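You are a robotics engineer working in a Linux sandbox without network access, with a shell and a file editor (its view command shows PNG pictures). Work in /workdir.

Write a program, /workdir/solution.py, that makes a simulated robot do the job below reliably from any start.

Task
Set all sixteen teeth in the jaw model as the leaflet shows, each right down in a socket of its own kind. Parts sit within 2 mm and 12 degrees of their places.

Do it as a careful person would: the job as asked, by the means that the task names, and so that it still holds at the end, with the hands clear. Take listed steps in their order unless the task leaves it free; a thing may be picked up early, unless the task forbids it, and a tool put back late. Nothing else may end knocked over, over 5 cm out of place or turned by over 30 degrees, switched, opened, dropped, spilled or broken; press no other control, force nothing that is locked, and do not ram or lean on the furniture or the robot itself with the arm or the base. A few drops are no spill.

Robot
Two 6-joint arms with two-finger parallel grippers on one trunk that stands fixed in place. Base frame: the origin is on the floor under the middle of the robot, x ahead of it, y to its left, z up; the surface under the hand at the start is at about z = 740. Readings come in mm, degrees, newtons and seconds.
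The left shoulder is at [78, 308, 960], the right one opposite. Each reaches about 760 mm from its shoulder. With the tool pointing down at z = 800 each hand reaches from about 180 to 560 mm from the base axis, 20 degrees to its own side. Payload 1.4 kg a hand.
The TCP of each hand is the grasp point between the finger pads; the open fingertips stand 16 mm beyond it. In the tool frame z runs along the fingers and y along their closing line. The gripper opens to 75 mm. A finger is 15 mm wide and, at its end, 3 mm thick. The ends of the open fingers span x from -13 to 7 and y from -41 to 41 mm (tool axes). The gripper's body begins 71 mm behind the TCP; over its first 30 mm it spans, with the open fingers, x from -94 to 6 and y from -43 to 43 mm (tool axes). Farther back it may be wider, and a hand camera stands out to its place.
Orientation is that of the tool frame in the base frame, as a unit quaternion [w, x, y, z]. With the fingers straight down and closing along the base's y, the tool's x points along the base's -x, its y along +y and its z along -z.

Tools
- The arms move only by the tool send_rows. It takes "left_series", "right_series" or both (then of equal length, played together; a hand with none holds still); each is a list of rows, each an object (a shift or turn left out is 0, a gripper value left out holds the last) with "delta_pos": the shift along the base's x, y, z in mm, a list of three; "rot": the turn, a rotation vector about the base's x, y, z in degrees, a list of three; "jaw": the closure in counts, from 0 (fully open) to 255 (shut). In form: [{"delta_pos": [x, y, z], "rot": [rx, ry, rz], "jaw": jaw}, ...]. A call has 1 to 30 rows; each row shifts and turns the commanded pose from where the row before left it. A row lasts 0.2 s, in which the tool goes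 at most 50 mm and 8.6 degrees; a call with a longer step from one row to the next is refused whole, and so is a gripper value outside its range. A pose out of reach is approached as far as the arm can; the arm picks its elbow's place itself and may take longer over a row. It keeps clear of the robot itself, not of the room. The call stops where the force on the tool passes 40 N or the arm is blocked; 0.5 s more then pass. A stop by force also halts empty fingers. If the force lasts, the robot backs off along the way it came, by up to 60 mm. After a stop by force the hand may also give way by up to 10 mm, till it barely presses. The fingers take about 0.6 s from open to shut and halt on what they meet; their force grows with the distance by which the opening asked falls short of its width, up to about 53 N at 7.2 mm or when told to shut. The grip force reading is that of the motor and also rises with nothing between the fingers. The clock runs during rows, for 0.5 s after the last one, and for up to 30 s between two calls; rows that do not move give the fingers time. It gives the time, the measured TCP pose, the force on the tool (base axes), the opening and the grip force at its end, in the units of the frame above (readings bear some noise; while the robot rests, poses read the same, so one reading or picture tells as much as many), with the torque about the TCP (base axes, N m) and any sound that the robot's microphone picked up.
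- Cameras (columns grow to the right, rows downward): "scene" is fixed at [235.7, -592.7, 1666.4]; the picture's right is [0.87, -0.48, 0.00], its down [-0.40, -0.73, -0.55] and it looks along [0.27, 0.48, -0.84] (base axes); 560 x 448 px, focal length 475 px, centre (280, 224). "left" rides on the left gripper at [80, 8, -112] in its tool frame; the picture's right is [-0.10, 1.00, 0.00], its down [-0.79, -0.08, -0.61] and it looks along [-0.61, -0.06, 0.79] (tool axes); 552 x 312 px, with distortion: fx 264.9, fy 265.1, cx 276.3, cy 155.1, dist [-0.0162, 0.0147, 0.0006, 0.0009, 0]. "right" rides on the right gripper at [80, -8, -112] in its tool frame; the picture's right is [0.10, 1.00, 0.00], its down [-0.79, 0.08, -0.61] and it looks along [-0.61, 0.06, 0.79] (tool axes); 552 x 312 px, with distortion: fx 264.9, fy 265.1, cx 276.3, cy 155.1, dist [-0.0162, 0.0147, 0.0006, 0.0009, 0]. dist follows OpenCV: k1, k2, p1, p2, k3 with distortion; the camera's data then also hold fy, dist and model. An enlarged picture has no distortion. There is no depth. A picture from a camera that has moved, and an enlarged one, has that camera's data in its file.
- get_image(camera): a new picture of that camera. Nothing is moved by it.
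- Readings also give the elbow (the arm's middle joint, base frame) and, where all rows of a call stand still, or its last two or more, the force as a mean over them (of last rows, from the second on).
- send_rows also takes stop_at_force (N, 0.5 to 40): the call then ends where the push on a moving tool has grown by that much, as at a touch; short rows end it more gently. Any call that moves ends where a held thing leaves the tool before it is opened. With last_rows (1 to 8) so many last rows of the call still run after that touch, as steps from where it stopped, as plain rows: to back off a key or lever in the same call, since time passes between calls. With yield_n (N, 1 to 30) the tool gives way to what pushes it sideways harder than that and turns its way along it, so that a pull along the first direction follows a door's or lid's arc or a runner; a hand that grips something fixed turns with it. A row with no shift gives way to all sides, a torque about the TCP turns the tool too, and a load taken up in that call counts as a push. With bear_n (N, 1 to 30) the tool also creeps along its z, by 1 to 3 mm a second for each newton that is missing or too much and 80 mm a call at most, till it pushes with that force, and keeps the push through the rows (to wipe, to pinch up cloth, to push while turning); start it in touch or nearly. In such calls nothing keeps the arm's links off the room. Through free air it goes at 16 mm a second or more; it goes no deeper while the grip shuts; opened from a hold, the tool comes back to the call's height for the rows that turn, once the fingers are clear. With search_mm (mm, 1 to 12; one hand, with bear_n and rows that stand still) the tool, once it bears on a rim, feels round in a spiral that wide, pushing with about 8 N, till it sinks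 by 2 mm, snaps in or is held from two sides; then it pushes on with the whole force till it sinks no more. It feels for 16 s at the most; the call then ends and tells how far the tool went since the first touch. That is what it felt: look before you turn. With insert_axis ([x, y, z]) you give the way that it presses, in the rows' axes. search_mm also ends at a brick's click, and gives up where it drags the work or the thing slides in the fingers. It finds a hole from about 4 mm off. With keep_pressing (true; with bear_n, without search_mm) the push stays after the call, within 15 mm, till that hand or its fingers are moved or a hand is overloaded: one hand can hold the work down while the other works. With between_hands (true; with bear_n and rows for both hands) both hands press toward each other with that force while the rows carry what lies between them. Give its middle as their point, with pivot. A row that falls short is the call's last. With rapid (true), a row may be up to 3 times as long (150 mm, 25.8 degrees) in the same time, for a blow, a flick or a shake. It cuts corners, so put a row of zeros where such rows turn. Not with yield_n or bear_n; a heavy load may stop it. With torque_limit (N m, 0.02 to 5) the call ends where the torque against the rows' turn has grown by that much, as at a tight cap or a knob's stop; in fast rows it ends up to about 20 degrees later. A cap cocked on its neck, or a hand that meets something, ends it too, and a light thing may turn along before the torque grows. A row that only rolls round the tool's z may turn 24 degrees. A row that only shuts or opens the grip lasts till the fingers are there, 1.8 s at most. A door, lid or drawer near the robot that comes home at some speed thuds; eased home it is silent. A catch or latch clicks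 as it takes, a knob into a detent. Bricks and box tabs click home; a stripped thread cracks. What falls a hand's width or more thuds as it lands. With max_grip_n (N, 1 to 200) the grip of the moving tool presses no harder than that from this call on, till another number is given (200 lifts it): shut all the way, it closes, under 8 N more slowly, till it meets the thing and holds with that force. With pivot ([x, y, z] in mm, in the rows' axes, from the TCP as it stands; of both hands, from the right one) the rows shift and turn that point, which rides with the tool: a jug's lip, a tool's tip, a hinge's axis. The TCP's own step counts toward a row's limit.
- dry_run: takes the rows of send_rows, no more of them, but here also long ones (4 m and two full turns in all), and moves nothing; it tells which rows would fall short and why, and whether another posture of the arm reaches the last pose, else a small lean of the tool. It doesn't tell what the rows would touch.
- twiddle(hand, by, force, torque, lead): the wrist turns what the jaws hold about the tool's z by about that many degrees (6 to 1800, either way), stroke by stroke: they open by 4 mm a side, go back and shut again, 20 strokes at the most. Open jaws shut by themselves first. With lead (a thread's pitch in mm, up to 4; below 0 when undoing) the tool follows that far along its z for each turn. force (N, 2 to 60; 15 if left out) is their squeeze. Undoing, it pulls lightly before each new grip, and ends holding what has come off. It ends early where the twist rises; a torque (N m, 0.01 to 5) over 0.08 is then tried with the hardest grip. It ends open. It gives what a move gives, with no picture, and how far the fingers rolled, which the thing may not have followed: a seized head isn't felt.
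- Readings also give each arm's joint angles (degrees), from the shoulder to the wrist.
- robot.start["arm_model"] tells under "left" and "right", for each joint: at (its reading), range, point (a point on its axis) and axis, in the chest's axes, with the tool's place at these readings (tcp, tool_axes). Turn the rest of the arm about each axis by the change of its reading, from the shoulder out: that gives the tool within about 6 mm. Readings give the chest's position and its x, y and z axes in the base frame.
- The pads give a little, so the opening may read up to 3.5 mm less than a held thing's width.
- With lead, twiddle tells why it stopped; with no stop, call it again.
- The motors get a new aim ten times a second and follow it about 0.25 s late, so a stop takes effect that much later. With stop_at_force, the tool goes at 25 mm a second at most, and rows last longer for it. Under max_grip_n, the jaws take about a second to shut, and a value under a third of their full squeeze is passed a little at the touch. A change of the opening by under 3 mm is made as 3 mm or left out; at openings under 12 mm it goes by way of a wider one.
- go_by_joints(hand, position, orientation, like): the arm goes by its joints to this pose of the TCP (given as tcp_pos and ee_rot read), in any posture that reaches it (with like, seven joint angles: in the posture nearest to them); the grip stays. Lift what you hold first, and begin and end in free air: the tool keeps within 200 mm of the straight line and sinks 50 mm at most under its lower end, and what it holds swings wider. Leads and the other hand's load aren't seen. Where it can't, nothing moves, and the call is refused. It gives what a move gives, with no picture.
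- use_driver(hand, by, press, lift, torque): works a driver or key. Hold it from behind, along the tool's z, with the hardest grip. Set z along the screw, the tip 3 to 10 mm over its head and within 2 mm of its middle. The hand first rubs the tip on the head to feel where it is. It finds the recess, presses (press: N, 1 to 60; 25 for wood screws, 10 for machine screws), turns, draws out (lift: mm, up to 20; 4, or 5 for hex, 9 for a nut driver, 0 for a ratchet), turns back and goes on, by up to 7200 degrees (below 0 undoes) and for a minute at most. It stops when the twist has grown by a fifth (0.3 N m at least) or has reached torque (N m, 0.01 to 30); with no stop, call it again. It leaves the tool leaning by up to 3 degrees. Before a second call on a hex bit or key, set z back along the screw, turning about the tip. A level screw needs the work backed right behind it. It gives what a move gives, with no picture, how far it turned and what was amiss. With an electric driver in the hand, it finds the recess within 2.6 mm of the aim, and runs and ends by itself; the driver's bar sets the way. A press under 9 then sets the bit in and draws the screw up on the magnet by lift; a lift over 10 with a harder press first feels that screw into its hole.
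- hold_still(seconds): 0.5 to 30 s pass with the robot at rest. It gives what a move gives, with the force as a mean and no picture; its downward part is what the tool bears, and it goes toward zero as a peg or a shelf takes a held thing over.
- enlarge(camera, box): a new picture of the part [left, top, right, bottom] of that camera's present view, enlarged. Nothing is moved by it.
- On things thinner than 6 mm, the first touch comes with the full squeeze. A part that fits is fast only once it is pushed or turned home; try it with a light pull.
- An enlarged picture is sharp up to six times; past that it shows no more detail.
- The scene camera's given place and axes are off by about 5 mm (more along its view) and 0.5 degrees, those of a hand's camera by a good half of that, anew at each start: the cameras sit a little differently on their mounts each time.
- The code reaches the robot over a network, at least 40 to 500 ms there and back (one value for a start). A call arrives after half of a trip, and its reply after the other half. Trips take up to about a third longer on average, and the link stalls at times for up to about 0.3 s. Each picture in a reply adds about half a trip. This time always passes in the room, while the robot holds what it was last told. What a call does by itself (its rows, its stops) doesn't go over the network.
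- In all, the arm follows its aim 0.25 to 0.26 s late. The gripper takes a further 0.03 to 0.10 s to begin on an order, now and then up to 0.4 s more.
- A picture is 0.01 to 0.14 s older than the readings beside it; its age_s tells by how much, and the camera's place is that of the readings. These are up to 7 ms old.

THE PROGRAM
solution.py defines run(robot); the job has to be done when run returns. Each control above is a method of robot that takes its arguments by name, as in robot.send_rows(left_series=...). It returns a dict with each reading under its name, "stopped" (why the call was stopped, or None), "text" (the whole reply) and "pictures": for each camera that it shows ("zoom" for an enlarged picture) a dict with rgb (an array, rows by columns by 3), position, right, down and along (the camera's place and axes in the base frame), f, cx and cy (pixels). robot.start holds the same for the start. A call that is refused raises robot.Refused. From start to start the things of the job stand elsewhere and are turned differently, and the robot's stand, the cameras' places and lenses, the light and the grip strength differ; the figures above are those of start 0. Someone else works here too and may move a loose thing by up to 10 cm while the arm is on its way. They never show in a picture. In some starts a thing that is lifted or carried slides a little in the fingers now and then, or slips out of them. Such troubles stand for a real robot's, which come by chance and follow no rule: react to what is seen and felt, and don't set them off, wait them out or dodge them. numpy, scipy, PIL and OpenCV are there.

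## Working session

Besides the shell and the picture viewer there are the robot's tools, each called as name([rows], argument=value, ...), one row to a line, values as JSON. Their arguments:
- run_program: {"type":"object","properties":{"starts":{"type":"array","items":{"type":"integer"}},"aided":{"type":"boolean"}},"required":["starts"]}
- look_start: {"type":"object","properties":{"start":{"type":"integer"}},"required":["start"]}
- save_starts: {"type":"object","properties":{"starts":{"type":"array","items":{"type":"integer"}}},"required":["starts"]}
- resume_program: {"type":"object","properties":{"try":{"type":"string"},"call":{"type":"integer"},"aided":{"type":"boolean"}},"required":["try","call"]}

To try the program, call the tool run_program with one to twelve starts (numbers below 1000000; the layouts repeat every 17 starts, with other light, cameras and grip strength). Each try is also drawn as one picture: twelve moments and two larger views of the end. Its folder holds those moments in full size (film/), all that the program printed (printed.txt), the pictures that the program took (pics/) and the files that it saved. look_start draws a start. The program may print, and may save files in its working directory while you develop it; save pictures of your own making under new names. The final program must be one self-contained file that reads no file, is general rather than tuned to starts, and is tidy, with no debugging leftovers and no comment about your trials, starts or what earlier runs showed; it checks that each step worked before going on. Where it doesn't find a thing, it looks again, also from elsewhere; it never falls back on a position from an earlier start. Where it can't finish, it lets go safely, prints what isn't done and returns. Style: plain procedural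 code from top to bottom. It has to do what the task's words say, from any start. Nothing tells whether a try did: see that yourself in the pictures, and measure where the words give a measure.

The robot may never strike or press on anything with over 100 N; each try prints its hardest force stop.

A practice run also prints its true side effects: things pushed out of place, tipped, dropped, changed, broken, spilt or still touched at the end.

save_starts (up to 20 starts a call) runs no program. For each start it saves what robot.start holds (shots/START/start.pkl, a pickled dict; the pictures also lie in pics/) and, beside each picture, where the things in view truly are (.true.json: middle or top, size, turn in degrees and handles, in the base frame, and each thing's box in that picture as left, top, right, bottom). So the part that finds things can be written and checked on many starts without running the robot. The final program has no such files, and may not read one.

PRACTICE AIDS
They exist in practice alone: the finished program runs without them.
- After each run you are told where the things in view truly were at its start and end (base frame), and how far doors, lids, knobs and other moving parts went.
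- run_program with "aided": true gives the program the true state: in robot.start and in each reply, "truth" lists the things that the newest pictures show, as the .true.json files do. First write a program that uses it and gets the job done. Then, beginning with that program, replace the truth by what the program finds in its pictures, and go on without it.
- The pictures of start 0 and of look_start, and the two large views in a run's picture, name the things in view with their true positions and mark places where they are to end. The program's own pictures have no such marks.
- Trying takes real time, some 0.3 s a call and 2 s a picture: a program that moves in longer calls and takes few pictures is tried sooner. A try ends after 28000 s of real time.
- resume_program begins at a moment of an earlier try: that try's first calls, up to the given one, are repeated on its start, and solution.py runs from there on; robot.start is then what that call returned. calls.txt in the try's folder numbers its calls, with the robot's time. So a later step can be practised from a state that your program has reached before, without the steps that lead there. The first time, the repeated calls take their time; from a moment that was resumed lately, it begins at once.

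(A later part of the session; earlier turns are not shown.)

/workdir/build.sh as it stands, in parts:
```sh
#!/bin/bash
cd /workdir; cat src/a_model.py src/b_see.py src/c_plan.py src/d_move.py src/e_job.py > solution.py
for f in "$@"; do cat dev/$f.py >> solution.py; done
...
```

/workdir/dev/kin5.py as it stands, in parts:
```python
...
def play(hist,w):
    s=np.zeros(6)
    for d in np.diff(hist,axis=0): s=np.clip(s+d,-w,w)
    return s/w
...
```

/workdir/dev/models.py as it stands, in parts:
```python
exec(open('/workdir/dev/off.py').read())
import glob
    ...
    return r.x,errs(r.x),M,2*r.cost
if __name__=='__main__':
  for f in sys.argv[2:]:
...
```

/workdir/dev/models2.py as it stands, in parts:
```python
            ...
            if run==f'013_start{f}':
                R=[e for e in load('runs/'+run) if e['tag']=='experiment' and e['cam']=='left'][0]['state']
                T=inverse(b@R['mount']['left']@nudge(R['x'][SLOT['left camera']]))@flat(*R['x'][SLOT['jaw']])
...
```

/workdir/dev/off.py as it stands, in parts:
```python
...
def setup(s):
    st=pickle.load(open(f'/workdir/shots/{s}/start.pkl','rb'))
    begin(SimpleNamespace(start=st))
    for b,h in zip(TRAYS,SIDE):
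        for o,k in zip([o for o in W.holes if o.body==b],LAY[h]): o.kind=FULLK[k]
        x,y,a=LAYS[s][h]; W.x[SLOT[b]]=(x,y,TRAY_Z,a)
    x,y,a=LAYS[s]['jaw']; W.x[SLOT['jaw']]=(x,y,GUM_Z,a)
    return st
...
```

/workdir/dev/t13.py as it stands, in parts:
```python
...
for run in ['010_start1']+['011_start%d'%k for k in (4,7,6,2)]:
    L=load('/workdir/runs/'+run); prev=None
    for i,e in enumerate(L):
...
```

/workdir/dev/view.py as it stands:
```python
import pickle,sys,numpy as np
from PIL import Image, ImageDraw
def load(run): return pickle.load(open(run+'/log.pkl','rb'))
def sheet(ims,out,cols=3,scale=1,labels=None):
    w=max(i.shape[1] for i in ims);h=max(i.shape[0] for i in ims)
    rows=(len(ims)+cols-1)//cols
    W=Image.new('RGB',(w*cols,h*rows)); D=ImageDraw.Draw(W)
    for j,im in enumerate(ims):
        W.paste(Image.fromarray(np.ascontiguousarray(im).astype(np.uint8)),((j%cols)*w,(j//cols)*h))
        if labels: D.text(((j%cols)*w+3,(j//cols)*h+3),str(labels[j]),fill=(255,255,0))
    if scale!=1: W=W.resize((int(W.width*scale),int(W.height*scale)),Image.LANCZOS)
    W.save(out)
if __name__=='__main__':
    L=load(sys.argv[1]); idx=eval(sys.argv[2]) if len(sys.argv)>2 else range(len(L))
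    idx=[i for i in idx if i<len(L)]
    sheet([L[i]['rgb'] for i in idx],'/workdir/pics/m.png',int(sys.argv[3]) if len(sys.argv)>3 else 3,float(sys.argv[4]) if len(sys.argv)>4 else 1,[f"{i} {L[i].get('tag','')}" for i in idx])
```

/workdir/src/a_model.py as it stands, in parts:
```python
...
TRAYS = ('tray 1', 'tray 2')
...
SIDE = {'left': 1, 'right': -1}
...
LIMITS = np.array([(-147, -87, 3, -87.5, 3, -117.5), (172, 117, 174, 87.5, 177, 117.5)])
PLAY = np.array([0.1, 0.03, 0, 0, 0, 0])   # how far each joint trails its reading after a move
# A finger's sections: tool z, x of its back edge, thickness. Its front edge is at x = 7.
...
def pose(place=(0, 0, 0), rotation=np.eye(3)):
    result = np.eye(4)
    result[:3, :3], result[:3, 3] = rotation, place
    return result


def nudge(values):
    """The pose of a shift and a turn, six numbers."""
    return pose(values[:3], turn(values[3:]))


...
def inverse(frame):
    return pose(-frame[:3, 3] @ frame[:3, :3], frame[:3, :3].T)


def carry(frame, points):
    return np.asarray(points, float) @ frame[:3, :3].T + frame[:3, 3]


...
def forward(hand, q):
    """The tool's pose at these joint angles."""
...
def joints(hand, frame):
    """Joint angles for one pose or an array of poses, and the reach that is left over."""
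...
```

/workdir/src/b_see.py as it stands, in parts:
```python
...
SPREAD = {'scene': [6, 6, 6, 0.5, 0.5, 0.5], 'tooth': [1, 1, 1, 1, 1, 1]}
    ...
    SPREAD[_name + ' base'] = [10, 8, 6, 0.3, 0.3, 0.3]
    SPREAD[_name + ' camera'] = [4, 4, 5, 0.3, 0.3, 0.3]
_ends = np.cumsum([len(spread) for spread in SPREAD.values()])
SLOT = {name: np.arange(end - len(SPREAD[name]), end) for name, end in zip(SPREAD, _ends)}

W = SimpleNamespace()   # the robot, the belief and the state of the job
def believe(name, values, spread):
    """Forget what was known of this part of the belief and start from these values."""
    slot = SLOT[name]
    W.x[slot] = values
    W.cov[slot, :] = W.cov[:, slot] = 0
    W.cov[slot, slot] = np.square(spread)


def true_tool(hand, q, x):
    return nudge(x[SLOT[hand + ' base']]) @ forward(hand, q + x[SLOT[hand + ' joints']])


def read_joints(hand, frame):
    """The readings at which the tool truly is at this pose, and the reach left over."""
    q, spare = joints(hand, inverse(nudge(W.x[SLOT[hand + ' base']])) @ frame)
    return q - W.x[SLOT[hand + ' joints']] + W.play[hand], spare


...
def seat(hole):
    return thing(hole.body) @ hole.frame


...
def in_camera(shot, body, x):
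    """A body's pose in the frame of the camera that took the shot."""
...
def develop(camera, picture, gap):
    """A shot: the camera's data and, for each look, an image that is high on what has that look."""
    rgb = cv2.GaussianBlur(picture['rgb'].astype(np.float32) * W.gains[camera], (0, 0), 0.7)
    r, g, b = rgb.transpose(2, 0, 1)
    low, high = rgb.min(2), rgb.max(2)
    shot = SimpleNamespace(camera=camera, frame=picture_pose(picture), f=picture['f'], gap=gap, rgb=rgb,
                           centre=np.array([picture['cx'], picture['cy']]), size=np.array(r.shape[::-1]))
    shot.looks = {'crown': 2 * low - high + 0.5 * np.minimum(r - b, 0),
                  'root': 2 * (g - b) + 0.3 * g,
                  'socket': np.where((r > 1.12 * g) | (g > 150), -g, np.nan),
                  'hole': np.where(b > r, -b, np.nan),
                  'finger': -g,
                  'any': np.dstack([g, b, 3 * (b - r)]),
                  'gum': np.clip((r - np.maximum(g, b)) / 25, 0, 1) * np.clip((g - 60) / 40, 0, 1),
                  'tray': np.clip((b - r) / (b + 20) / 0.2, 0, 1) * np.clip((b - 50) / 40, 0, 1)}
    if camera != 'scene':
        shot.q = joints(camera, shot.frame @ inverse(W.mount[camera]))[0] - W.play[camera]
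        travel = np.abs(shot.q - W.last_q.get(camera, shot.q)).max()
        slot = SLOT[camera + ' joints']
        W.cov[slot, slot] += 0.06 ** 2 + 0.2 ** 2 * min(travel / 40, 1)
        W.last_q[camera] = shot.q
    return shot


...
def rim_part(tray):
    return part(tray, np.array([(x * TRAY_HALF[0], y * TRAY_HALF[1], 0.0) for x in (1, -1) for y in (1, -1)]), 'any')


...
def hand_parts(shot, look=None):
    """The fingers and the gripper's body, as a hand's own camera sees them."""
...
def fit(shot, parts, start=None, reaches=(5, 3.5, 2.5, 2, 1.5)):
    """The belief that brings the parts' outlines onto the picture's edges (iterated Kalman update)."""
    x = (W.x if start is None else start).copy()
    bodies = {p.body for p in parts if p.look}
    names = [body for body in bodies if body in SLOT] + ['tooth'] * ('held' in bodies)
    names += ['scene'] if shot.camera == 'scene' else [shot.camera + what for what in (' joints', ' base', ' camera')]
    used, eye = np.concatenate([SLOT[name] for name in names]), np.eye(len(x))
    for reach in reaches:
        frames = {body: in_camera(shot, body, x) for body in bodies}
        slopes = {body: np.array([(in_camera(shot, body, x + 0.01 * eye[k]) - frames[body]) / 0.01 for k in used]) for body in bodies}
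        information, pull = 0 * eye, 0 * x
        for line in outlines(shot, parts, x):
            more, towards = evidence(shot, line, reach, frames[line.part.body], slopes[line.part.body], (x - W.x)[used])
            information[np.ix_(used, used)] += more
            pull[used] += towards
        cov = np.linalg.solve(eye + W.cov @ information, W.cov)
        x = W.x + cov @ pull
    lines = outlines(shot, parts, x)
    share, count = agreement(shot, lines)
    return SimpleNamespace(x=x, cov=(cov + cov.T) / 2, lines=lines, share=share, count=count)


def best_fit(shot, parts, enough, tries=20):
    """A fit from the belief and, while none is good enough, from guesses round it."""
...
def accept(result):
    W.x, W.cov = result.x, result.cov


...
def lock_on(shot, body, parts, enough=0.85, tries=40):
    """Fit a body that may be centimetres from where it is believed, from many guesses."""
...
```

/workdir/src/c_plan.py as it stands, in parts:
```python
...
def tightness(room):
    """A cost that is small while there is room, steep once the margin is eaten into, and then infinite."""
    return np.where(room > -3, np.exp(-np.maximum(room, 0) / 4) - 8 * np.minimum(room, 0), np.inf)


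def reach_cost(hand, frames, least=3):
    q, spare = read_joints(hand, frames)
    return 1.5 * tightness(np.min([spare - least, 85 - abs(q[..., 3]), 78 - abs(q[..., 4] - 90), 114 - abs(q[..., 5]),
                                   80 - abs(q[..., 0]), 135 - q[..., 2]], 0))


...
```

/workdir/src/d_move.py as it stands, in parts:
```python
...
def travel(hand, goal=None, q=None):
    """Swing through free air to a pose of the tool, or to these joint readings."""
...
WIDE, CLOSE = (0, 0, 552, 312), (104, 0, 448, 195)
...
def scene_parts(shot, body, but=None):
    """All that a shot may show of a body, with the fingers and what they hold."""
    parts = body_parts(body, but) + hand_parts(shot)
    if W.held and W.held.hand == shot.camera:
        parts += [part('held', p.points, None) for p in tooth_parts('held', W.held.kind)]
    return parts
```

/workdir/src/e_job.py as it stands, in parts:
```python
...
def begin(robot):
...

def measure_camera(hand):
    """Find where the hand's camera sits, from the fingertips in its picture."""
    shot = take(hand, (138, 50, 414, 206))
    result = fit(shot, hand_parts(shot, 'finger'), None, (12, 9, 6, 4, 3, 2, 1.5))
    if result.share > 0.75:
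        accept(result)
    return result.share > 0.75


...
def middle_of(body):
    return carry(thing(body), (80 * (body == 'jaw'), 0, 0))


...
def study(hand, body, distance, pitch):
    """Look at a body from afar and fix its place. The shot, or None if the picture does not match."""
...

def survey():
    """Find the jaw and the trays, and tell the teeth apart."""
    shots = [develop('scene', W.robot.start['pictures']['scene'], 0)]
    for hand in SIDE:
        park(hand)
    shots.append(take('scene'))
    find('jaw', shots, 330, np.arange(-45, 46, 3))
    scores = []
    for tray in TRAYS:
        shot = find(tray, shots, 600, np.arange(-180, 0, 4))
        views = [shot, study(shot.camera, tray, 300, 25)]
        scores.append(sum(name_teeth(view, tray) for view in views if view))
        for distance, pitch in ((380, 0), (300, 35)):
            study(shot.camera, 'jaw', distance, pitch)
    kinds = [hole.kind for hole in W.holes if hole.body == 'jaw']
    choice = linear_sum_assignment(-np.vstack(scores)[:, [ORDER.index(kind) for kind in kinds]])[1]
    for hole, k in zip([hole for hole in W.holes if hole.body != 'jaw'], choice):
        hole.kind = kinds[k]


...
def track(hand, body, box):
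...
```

```bash
cd /workdir && python3 - <<'EOF'
def sub(f,a,b):
    s=open(f).read(); assert a in s,(f,a); open(f,'w').write(s.replace(a,b,1))
sub('src/a_model.py',"PLAY = np.array(","""# As the elbow straightens through these readings, the shift between the read and the true tool fades by these shares.
ELBOWS, FADE = np.array([62, 47, 38, 26]), np.array([0.2, 0.5, 0.3])
PLAY = np.array(""")
sub('src/b_see.py',"""    SPREAD[_name + ' camera'] = [4, 4, 5, 0.3, 0.3, 0.3]
""","""    SPREAD[_name + ' camera'] = [4, 4, 5, 0.3, 0.3, 0.3]
for _name in SIDE:
    SPREAD[_name + ' stretch'] = [3, 3, 2] * len(FADE)
""")
sub('src/b_see.py','''def true_tool(hand, q, x):
    return nudge(x[SLOT[hand + ' base']]) @ forward(hand, q + x[SLOT[hand + ' joints']])


def read_joints(hand, frame):
    """The readings at which the tool truly is at this pose, and the reach left over."""
    q, spare = joints(hand, inverse(nudge(W.x[SLOT[hand + ' base']])) @ frame)
    return q - W.x[SLOT[hand + ' joints']] + W.play[hand], spare
''','''def stretch(hand, q, x):
    """The further shift of the tool with the elbow nearly straight."""
    stages = np.clip((q[..., 2:3] - ELBOWS[:-1]) / np.diff(ELBOWS), 0, 1)
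    return stages @ (x[SLOT[hand + ' stretch']].reshape(-1, 3) - np.outer(FADE, x[SLOT[hand + ' base'][:3]]))


def true_tool(hand, q, x):
    return pose(stretch(hand, q, x)) @ nudge(x[SLOT[hand + ' base']]) @ forward(hand, q + x[SLOT[hand + ' joints']])


def read_joints(hand, frames, rounds=12):
    """The readings at which the tool truly is at these poses, and the reach left over."""
    base, aim = inverse(nudge(W.x[SLOT[hand + ' base']])), frames.copy()
    for _ in range(rounds):
        q, spare = joints(hand, base @ aim)
        q -= W.x[SLOT[hand + ' joints']]
        aim[..., :3, 3] += 0.8 * (frames[..., :3, 3] - stretch(hand, q, W.x) - aim[..., :3, 3])
    return q + W.play[hand], spare
''')
sub('src/b_see.py',"""        slot = SLOT[camera + ' joints']
        W.cov[slot, slot] += 0.06 ** 2 + 0.2 ** 2 * min(travel / 40, 1)
""","""        drift(camera + ' joints', 0.06 ** 2 + 0.2 ** 2 * min(travel / 40, 1))
        drift(camera + ' stretch', (shot.q[2] < ELBOWS[0]) * (0.2 ** 2 + min(travel / 20, 1)))
""")
sub('src/b_see.py','''def stretch(hand''','''def drift(name, variance):
    W.cov[SLOT[name], SLOT[name]] += variance


def stretch(hand''')
sub('src/b_see.py',"(' joints', ' base', ' camera')]","(' joints', ' base', ' stretch', ' camera')]")
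sub('src/c_plan.py','''    q, spare = read_joints(hand, frames)
    return 1.5 * tightness(np.min([spare - least, 85 - abs(q[..., 3]), 78 - abs(q[..., 4] - 90), 114 - abs(q[..., 5]),
                                   80 - abs(q[..., 0]), 135 - q[..., 2]], 0))
''','''    """The joints' limits hold for the readings and for the true angles alike."""
    read, spare = read_joints(hand, frames, 5)
    angles = abs(np.array([read, joints(hand, frames)[0]]) - [0, 0, 0, 0, 90, 0]).max(0)
    return 1.5 * tightness(np.minimum(spare - least, ([80, 110, 135, 85, 78, 114] - angles).min(-1)))
''')
sub('src/e_job.py','''def survey():''','''def measure_stretch(hand):
    """Watch the jaw while the elbow straightens, to learn how the arm's error changes."""
    x, y, _ = middle_of('jaw') - [60, SIDE[hand] * 300, 0]
    for elbow in ELBOWS[1:]:
        shoulder = 73 - 0.46 * elbow
        travel(hand, q=np.array([-SIDE[hand] * np.degrees(np.arctan2(y, x)), shoulder, elbow, 165 - shoulder - elbow, 90, 0]))
        track(hand, 'jaw', WIDE)


def survey():''')
sub('src/e_job.py','''            study(shot.camera, 'jaw', distance, pitch)
''','''            study(shot.camera, 'jaw', distance, pitch)
        measure_stretch(shot.camera)
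''')
EOF
cat > dev/replay.py <<'EOF'
exec(open('/workdir/dev/off.py').read())
def replay(run,verbose=True,upto=999,cb=None):
    L=load(run); S=L[2]['state']; s=int(run.split('start')[1])%17; st=pickle.load(open(f'/workdir/shots/{s}/start.pkl','rb')); begin(SimpleNamespace(start=st))
    W.mount,W.gains=S['mount'],S['gains']; out=[]; T=[e for e in L if e['tag'] in('track','experiment') and e['cam']!='scene'][0]['state']
    E=L[-1]['state']
    for b in ('jaw',)+TRAYS: believe(b,E['x'][SLOT[b]],SPREAD[b])
    for h in SIDE: W.x[SLOT[h+' camera']]=E['x'][SLOT[h+' camera']]
    for i,e in enumerate(L[:upto]):
        S=e['state']
        if e['cam']=='scene': continue
        W.holes=copy.deepcopy(S['holes'] if e['tag']!='look_at' else T['holes'])
        W.held,W.gap,W.read=S['held'],S['gap'],S['read']
        if e['tag']=='pick': W.tooth=S['tooth']; believe('tooth',0,[1.2,1.2,1.2,4,4,4]); continue
        W.play,W.q=S['play'],S['q']
        sh=develop(e['cam'],e['picture'],e['gap'])
        if e['tag']=='measure_camera': r=fit(sh,hand_parts(sh,'finger'),None,(12,9,6,4,3,2,1.5)); b='tool'
        else:
            def near(b):
                p=carry(in_camera(sh,b,W.x),(70,0,0) if b=='jaw' else (0,0,0)); return np.linalg.norm(p)*(3-2*p[2]/np.linalg.norm(p))
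            if e['tag']=='look_at':
                b=min(('jaw',)+TRAYS,key=near); r=lock_on(sh,b,scene_parts(sh,b) if b=='jaw' else [rim_part(b)]+hand_parts(sh),.8)
            else:
                p=W.read[e['cam']][:3,3]; b=min(W.holes,key=lambda h:np.linalg.norm((seat(h)[:3,3]-p)[:2])).body
                if W.held or e['tag']=='experiment': b='jaw'
                r=best_fit(sh,scene_parts(sh,b),.65,8)
        if not r.lines: continue
        p=np.concatenate([l.points for l in r.lines]).mean(0)
        a0,a1=in_camera(sh,b,W.x),in_camera(sh,b,r.x); d=carry(inverse(a0)@a1,p)-p
        if verbose and (np.linalg.norm(d)>4 or r.share<.6 or verbose>1): print(i,e['cam'],e['tag'],b,f'q2 {sh.q[2]:.0f} {r.share:.2f}/{r.count} att',getattr(r,'attempt',''),d.round(1))
        if r.share>.5: accept(r)
        out.append((i,e['cam'],b,r.share,d))
        if cb: cb(i,e,sh,b,r)
    return out
if __name__=='__main__':
  for run in sys.argv[2:]:
    print(run); replay('/workdir/runs/'+run,upto=int(sys.argv[1]))
    print({k:(W.x[v].round(0).tolist()) for k,v in SLOT.items() if 'base' in k or 'str' in k or k=='jaw'})
EOF
(python3 dev/replay.py 45 013_start12 013_start7 012_start12 > /tmp/a.txt 2>&1 & python3 dev/replay.py 85 012_start7 012_start11 > /tmp/b.txt 2>&1; wait); cat /tmp/a.txt /tmp/b.txt
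```

```text
013_start12
2 left look_at jaw q2 52 0.99/427 att 1 [-13.8   7.7 -12.3]
4 right look_at tray 1 q2 79 1.00/261 att 0 [-4.  -1.6  1.1]
7 right look_at jaw q2 54 0.99/400 att 0 [-11.3  -3.    1.6]
9 left look_at tray 2 q2 64 0.94/275 att 0 [ 4.3 -0.8  1.4]
16 left experiment jaw q2 32 0.90/434 att 0 [-5.9 -7.5  2.8]
17 left experiment jaw q2 23 0.98/463 att 0 [-3.6 -2.5  2.1]
20 left experiment jaw q2 46 1.00/548 att 0 [ 0.8  4.3 -1.4]
24 left experiment jaw q2 29 1.00/547 att 0 [-0.1 -4.4  2.4]
39 right experiment jaw q2 27 1.00/423 att 0 [-2.6 -1.  -3.2]
40 right experiment jaw q2 44 1.00/433 att 0 [-4.1 -3.3 -7. ]
{'jaw': [494.0, -10.0, 802.0, -1.0], 'left base': [-11.0, -4.0, 2.0, -0.0, -0.0, -0.0], 'right base': [4.0, 2.0, 2.0, -0.0, -0.0, 0.0], 'left stretch': [-3.0, -2.0, 1.0, 0.0, 2.0, -0.0, 3.0, 1.0, -2.0], 'right stretch': [1.0, 1.0, 2.0, 3.0, 0.0, 1.0, -2.0, -0.0, -3.0]}
013_start7
2 left look_at jaw q2 64 1.00/427 att 0 [18.7 -2.4 10.8]
4 left look_at tray 1 q2 74 1.00/244 att 0 [-4.6 -6.6 -0.8]
8 right look_at tray 2 q2 72 1.00/269 att 0 [-9.9  5.7  0.8]
11 right look_at jaw q2 56 1.00/357 att 0 [12.2  8.1  2.3]
16 left experiment jaw q2 32 1.00/526 att 0 [7.  3.6 2.2]
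18 left experiment jaw q2 29 0.99/402 att 0 [3.9 1.9 0.3]
21 left experiment jaw q2 55 0.99/461 att 0 [-3.9 -2.2 -1.8]
{'jaw': [467.0, 119.0, 802.0, 13.0], 'left base': [13.0, 6.0, 2.0, 0.0, -0.0, -0.0], 'right base': [-1.0, -2.0, 1.0, 0.0, -0.0, -0.0], 'left stretch': [-0.0, 1.0, 1.0, 1.0, -1.0, -0.0, -2.0, -0.0, -1.0], 'right stretch': [-1.0, 0.0, 1.0, 0.0, -1.0, 0.0, -1.0, -0.0, -0.0]}
012_start12
2 left look_at jaw q2 52 1.00/427 att 1 [-15.9   9.7 -12. ]
4 right look_at tray 1 q2 79 1.00/263 att 1 [-3.8 -1.   1.7]
7 right look_at jaw q2 54 0.99/399 att 0 [-11.5  -2.6   1.4]
9 left look_at tray 2 q2 65 0.95/275 att 0 [ 6.  -1.1  0.7]
17 right track jaw q2 38 1.00/87 att 0 [-5.  -1.7  1.2]
24 left track jaw q2 33 0.95/76 att 1 [ -4.7 -14.5   4.6]
25 left track jaw q2 33 0.62/91 att 7 [-0.7  4.2  0.9]
36 left track tray 2 q2 69 0.57/198 att 7 [0.3 0.  0.2]
{'jaw': [493.0, -12.0, 802.0, -1.0], 'left base': [-12.0, -9.0, 2.0, -0.0, -0.0, 0.0], 'right base': [3.0, -1.0, 2.0, -0.0, -0.0, 0.0], 'left stretch': [-1.0, 0.0, -2.0, 2.0, 4.0, -3.0, 1.0, 3.0, -1.0], 'right stretch': [3.0, -1.0, -1.0, 1.0, -0.0, -1.0, -0.0, 0.0, -0.0]}
012_start7
2 left look_at jaw q2 65 1.00/428 att 0 [17.2 -4.  11.3]
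4 left look_at tray 1 q2 74 1.00/244 att 0 [-4.9 -7.  -1.4]
8 right look_at tray 2 q2 73 1.00/269 att 0 [-9.9  6.9  1.5]
11 right look_at jaw q2 56 1.00/357 att 0 [12.3  6.3  1.2]
17 left track jaw q2 43 0.97/103 att 0 [5.8 6.7 4. ]
18 left track jaw q2 38 0.90/125 att 0 [-3.7 -2.9 -0.5]
19 left track tray 2 q2 69 0.83/431 att 0 [1.8 0.4 3.6]
{'jaw': [465.0, 121.0, 802.0, 13.0], 'left base': [13.0, 5.0, 1.0, -0.0, -0.0, -0.0], 'right base': [-5.0, 0.0, 1.0, 0.0, -0.0, -0.0], 'left stretch': [-0.0, -1.0, -2.0, 1.0, -2.0, -2.0, -0.0, -0.0, -1.0], 'right stretch': [-0.0, -1.0, 0.0, 0.0, 0.0, 0.0, 0.0, 0.0, 0.0]}
012_start11
2 left look_at jaw q2 62 1.00/429 att 3 [22.2 -4.6 13.6]
4 left look_at tray 1 q2 85 1.00/247 att 0 [-4.9 -5.3 -0.1]
8 right look_at tray 2 q2 73 0.99/272 att 0 [-2.8  3.7 -1.7]
11 right look_at jaw q2 55 1.00/358 att 0 [14.9  0.4  1.6]
17 left track jaw q2 44 0.96/100 att 0 [ 4.3 -1.5  3.3]
18 left track jaw q2 35 0.91/109 att 0 [-5.1  0.3  1. ]
22 left track jaw q2 83 0.82/237 att 0 [-1.3  3.2 -2.7]
47 right track jaw q2 33 0.95/112 att 0 [ 5.1 -0.6  3.2]
{'jaw': [471.0, 119.0, 802.0, 11.0], 'left base': [15.0, -3.0, -1.0, -0.0, -1.0, -0.0], 'right base': [-5.0, -0.0, 1.0, -0.0, -0.0, -0.0], 'left stretch': [-3.0, -0.0, -2.0, 2.0, -1.0, -2.0, -0.0, -0.0, -1.0], 'right stretch': [-1.0, -0.0, -1.0, -2.0, 1.0, -1.0, -1.0, 0.0, 0.0]}
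```

```bash
cd /workdir && ls && cat build.sh && wc -l src/*.py dev/*.py && cat src/a_model.py
```

```text
__pycache__
build.sh
dev
lay.py
mont.py
pics
runs
shots
solution.py
src
start0
#!/bin/bash
cd /workdir; cat src/a_model.py src/b_see.py src/c_plan.py src/d_move.py src/e_job.py > solution.py
for f in "$@"; do cat dev/$f.py >> solution.py; done
python3 -m py_compile solution.py && wc -l solution.py
   143 src/a_model.py
   333 src/b_see.py
   160 src/c_plan.py
   150 src/d_move.py
   218 src/e_job.py
    49 dev/ba.py
    27 dev/ba2.py
    36 dev/baf.py
    14 dev/e1.py
    28 dev/e2.py
    33 dev/e3.py
    10 dev/e4.py
    20 dev/env.py
    26 dev/findjaw.py
    29 dev/fitjaw.py
    69 dev/fitjaw2.py
    67 dev/hooks.py
    61 dev/kin1.py
    28 dev/kin2.py
    31 dev/kin3.py
    19 dev/kin4.py
    40 dev/kin5.py
    27 dev/lays.py
    90 dev/lib0.py
    26 dev/lib1.py
    27 dev/lib2.py
    26 dev/meas.py
    47 dev/models.py
    25 dev/models2.py
    25 dev/off.py
    12 dev/ov.py
   117 dev/plan0.py
    16 dev/plan1.py
    37 dev/reach.py
    16 dev/rect.py
    37 dev/replay.py
    15 dev/t1.py
     8 dev/t10.py
     8 dev/t11.py
     5 dev/t12.py
    21 dev/t13.py
    17 dev/t14.py
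    13 dev/t15.py
     5 dev/t16.py
    12 dev/t17.py
    24 dev/t18.py
     9 dev/t2.py
    19 dev/t3.py
     9 dev/t4.py
    10 dev/t5.py
    23 dev/t6.py
    18 dev/t7.py
     8 dev/t8.py
     9 dev/t9.py
    16 dev/view.py
  2368 total
"""Set sixteen teeth from two trays into the jaw model, in the order of the leaflet."""
import itertools
from types import SimpleNamespace

import cv2
import numpy as np
from scipy.optimize import linear_sum_assignment
from scipy.spatial.transform import Rotation

# ---------------------------------------------------------------- the things (mm, degrees)

ORDER = ('wisdom tooth', 'molar', 'premolar', 'canine', 'incisor')
WISDOM, MOLAR, PREMOLAR, CANINE, INCISOR = ORDER
TABLE_Z, TRAY_Z, GUM_Z = 740.0, 776.0, 802.0

# A tooth's frame: origin in the middle of its neck, x along the row of teeth, z up.
# A crown is a stack of rounded rectangles: height, half size in x, half size in y.
CROWN = {
    WISDOM: [(0, 11, 11.7), (2.5, 12.6, 12.5), (7, 13.5, 13.6), (11.5, 13.5, 13.4), (15.5, 12.8, 12.8), (18.5, 9.6, 9.7), (20, 6, 7.3)],
    MOLAR: [(0, 13.8, 13.3), (3, 16, 14.7), (7.5, 16.9, 15.6), (12.5, 17, 15.3), (16.5, 16.3, 14.9), (20, 13, 11.9), (22, 8.6, 7.4)],
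    PREMOLAR: [(0, 7.1, 10.7), (3.5, 9.8, 11.9), (8.5, 10.7, 12.6), (14, 10.7, 12.5), (19, 9, 12), (23, 3.3, 9), (25, 0.3, 5.6)],
    CANINE: [(0, 7.1, 9.4), (4.5, 9.1, 10.7), (11.5, 10.5, 11), (17.5, 10.6, 9.7), (24.5, 8.1, 6.4), (29.5, 4.5, 3.4), (33, 0.8, 0.7)],
    INCISOR: [(0, 5.6, 7.7), (3.5, 6.4, 8.6), (9.5, 7.3, 9), (15.5, 7.9, 7.3), (21.5, 8.1, 4.3), (26, 8.1, 2.4), (28, 6.8, 0.5)],
}
SQUARENESS = {WISDOM: 3.2, MOLAR: 3.2, PREMOLAR: 2.8, CANINE: 2.5, INCISOR: 2.5}
ROOT = 27.7   # length; it tapers from the neck to a flat tip of these half sizes
TIP = {WISDOM: (5.7, 5.7), MOLAR: (7.2, 7), PREMOLAR: (3.3, 5), CANINE: (3.5, 4.5), INCISOR: (2.4, 3.4)}
MOUTH = {WISDOM: (11.8, 12.5), MOLAR: (14.6, 14.1), PREMOLAR: (7.95, 11.6), CANINE: (8, 10.4), INCISOR: (6.5, 8.65)}

# One half of the jaw; origin between the front sockets, x to the back: kind, x, y, turn.
SOCKETS = [(INCISOR, 0.0, 10.5, 82.4), (INCISOR, 5.7, 30.6, 64.0), (CANINE, 20.3, 48.5, 37.8),
           (PREMOLAR, 41.5, 61.2, 26.4), (PREMOLAR, 63.5, 70.8, 19.8), (MOLAR, 92.7, 79.7, 15.7),
           (MOLAR, 128.5, 89.0, 13.2), (WISDOM, 161.1, 96.4, 12.4)]
TRAY_HALF = (116, 66)
TRAY_HOLES = [(x, y) for y in (-33, 33) for x in (-87, -29, 29, 87)]
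TRAYS = ('tray 1', 'tray 2')

# ---------------------------------------------------------------- the robot

SIDE = {'left': 1, 'right': -1}
WRIST = np.array([-44, 0, -166.3])   # in the tool's frame
UPPER_ARM, FOREARM, ELBOW_BEND, WRIST_LINK = 264.0, 252.2, 13.77, 74.0
LIMITS = np.array([(-147, -87, 3, -87.5, 3, -117.5), (172, 117, 174, 87.5, 177, 117.5)])
# As the elbow straightens through these readings, the shift between the read and the true tool fades by these shares.
ELBOWS, FADE = np.array([62, 47, 38, 26]), np.array([0.2, 0.5, 0.3])
PLAY = np.array([0.1, 0.03, 0, 0, 0, 0])   # how far each joint trails its reading after a move
# A finger's sections: tool z, x of its back edge, thickness. Its front edge is at x = 7.
FINGER = np.array([(16, -6, 3), (6, -13, 4), (0, -19, 5), (-15, -33, 10), (-33, -52, 19), (-44, -72, 27), (-52, -90, 33)])
# Corners of a fingertip: tool x, distance outward from the pad, tool z.
FINGERTIP = np.array([(5.9, 0, 15.1), (-4.6, 0, 15.7), (6.6, 1, 15.6), (6.5, 2.9, 15.8), (-6, 1, 16), (7, 0, -8), (6.8, 6.5, -8), (-24.7, 0, -8.2)])


# ---------------------------------------------------------------- geometry

def turn(vector):
    return cv2.Rodrigues(np.radians(np.asarray(vector, float)))[0]


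def turn_of(rotation):
    return np.degrees(cv2.Rodrigues(np.ascontiguousarray(rotation))[0].ravel())


def pose(place=(0, 0, 0), rotation=np.eye(3)):
    result = np.eye(4)
    result[:3, :3], result[:3, 3] = rotation, place
    return result


def nudge(values):
    """The pose of a shift and a turn, six numbers."""
    return pose(values[:3], turn(values[3:]))


def flat(x, y, z, yaw):
    return pose((x, y, z), turn([0, 0, yaw]))


def inverse(frame):
    return pose(-frame[:3, 3] @ frame[:3, :3], frame[:3, :3].T)


def carry(frame, points):
    return np.asarray(points, float) @ frame[:3, :3].T + frame[:3, 3]


def raised(frame, height):
    return pose((0, 0, height)) @ frame


def pointing(yaw, pitch, roll=0):
    """Fingers down, then leant away from the camera by pitch and sideways by roll."""
    return turn([0, 0, yaw]) @ turn([0, -pitch, 0]) @ turn([roll, 0, 0]) @ np.diag([-1.0, 1, -1])


def rings(sections, power=2.8):
    """Points round a stack of rounded rectangles."""
    angle = np.linspace(0, 2 * np.pi, 24, endpoint=False)
    c, s = np.cos(angle), np.sin(angle)
    radius = (abs(c) ** power + abs(s) ** power) ** (-1 / power)
    return np.concatenate([np.stack([a * radius * c, b * radius * s, z + 0 * c], 1) for z, a, b in sections])


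def crown_points(kind):
    return rings(CROWN[kind], SQUARENESS[kind])


def root_points(kind):
    return rings([CROWN[kind][0], (-ROOT, *TIP[kind])], 2.4)


# ---------------------------------------------------------------- kinematics

def forward(hand, q):
    """The tool's pose at these joint angles."""
    side = SIDE[hand]
    lean = np.radians([q[1], q[1] + q[2] - ELBOW_BEND, q[1] + q[2] + q[3]])
    links = np.array([UPPER_ARM, FOREARM, WRIST_LINK])
    swing = turn([0, 0, -side * q[0]])
    wrist = np.array([60, side * 300, 960]) + swing @ [20 + links @ np.sin(lean), 0, links @ np.cos(lean)]
    rotation = (swing @ turn([0, np.degrees(lean[2]) - 180, 0]) @ turn([side * (q[4] - 90), 0, 0])
                @ turn([0, 0, side * q[5]]) @ np.diag([-1.0, 1, -1]))
    return pose(wrist - rotation @ WRIST, rotation)


def joints(hand, frame):
    """Joint angles for one pose or an array of poses, and the reach that is left over."""
    side, rotation = SIDE[hand], frame[..., :3, :3]
    wrist = frame[..., :3, 3] + rotation @ WRIST - [60, side * 300, 960]
    swing = np.arctan2(wrist[..., 1], wrist[..., 0])
    c, s = np.cos(swing)[..., None], np.sin(swing)[..., None]
    out = c * rotation[..., 0, :] + s * rotation[..., 1, :]
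    across = c * rotation[..., 1, :] - s * rotation[..., 0, :]
    up = rotation[..., 2, :]
    lean = np.arctan2(out[..., 2], up[..., 2]) % (2 * np.pi)
    r = np.hypot(wrist[..., 0], wrist[..., 1]) - 20 - WRIST_LINK * np.sin(lean)
    z = wrist[..., 2] - WRIST_LINK * np.cos(lean)
    bend = np.arccos(np.clip((r * r + z * z - UPPER_ARM ** 2 - FOREARM ** 2) / (2 * UPPER_ARM * FOREARM), -1, 1))
    upper = np.arctan2(r, z) - np.arctan2(FOREARM * np.sin(bend), UPPER_ARM + FOREARM * np.cos(bend))
    axis = np.sin(lean)[..., None] * up - np.cos(lean)[..., None] * out
    q = np.stack([-side * swing, upper, bend, lean - upper - bend, side * np.arcsin(np.clip(across[..., 2], -1, 1)),
                  -side * np.arctan2(axis[..., 1], -axis[..., 0])], -1)
    return np.degrees(q) + [0, 0, ELBOW_BEND, -ELBOW_BEND, 90, 0], UPPER_ARM + FOREARM - np.hypot(r, z)
```

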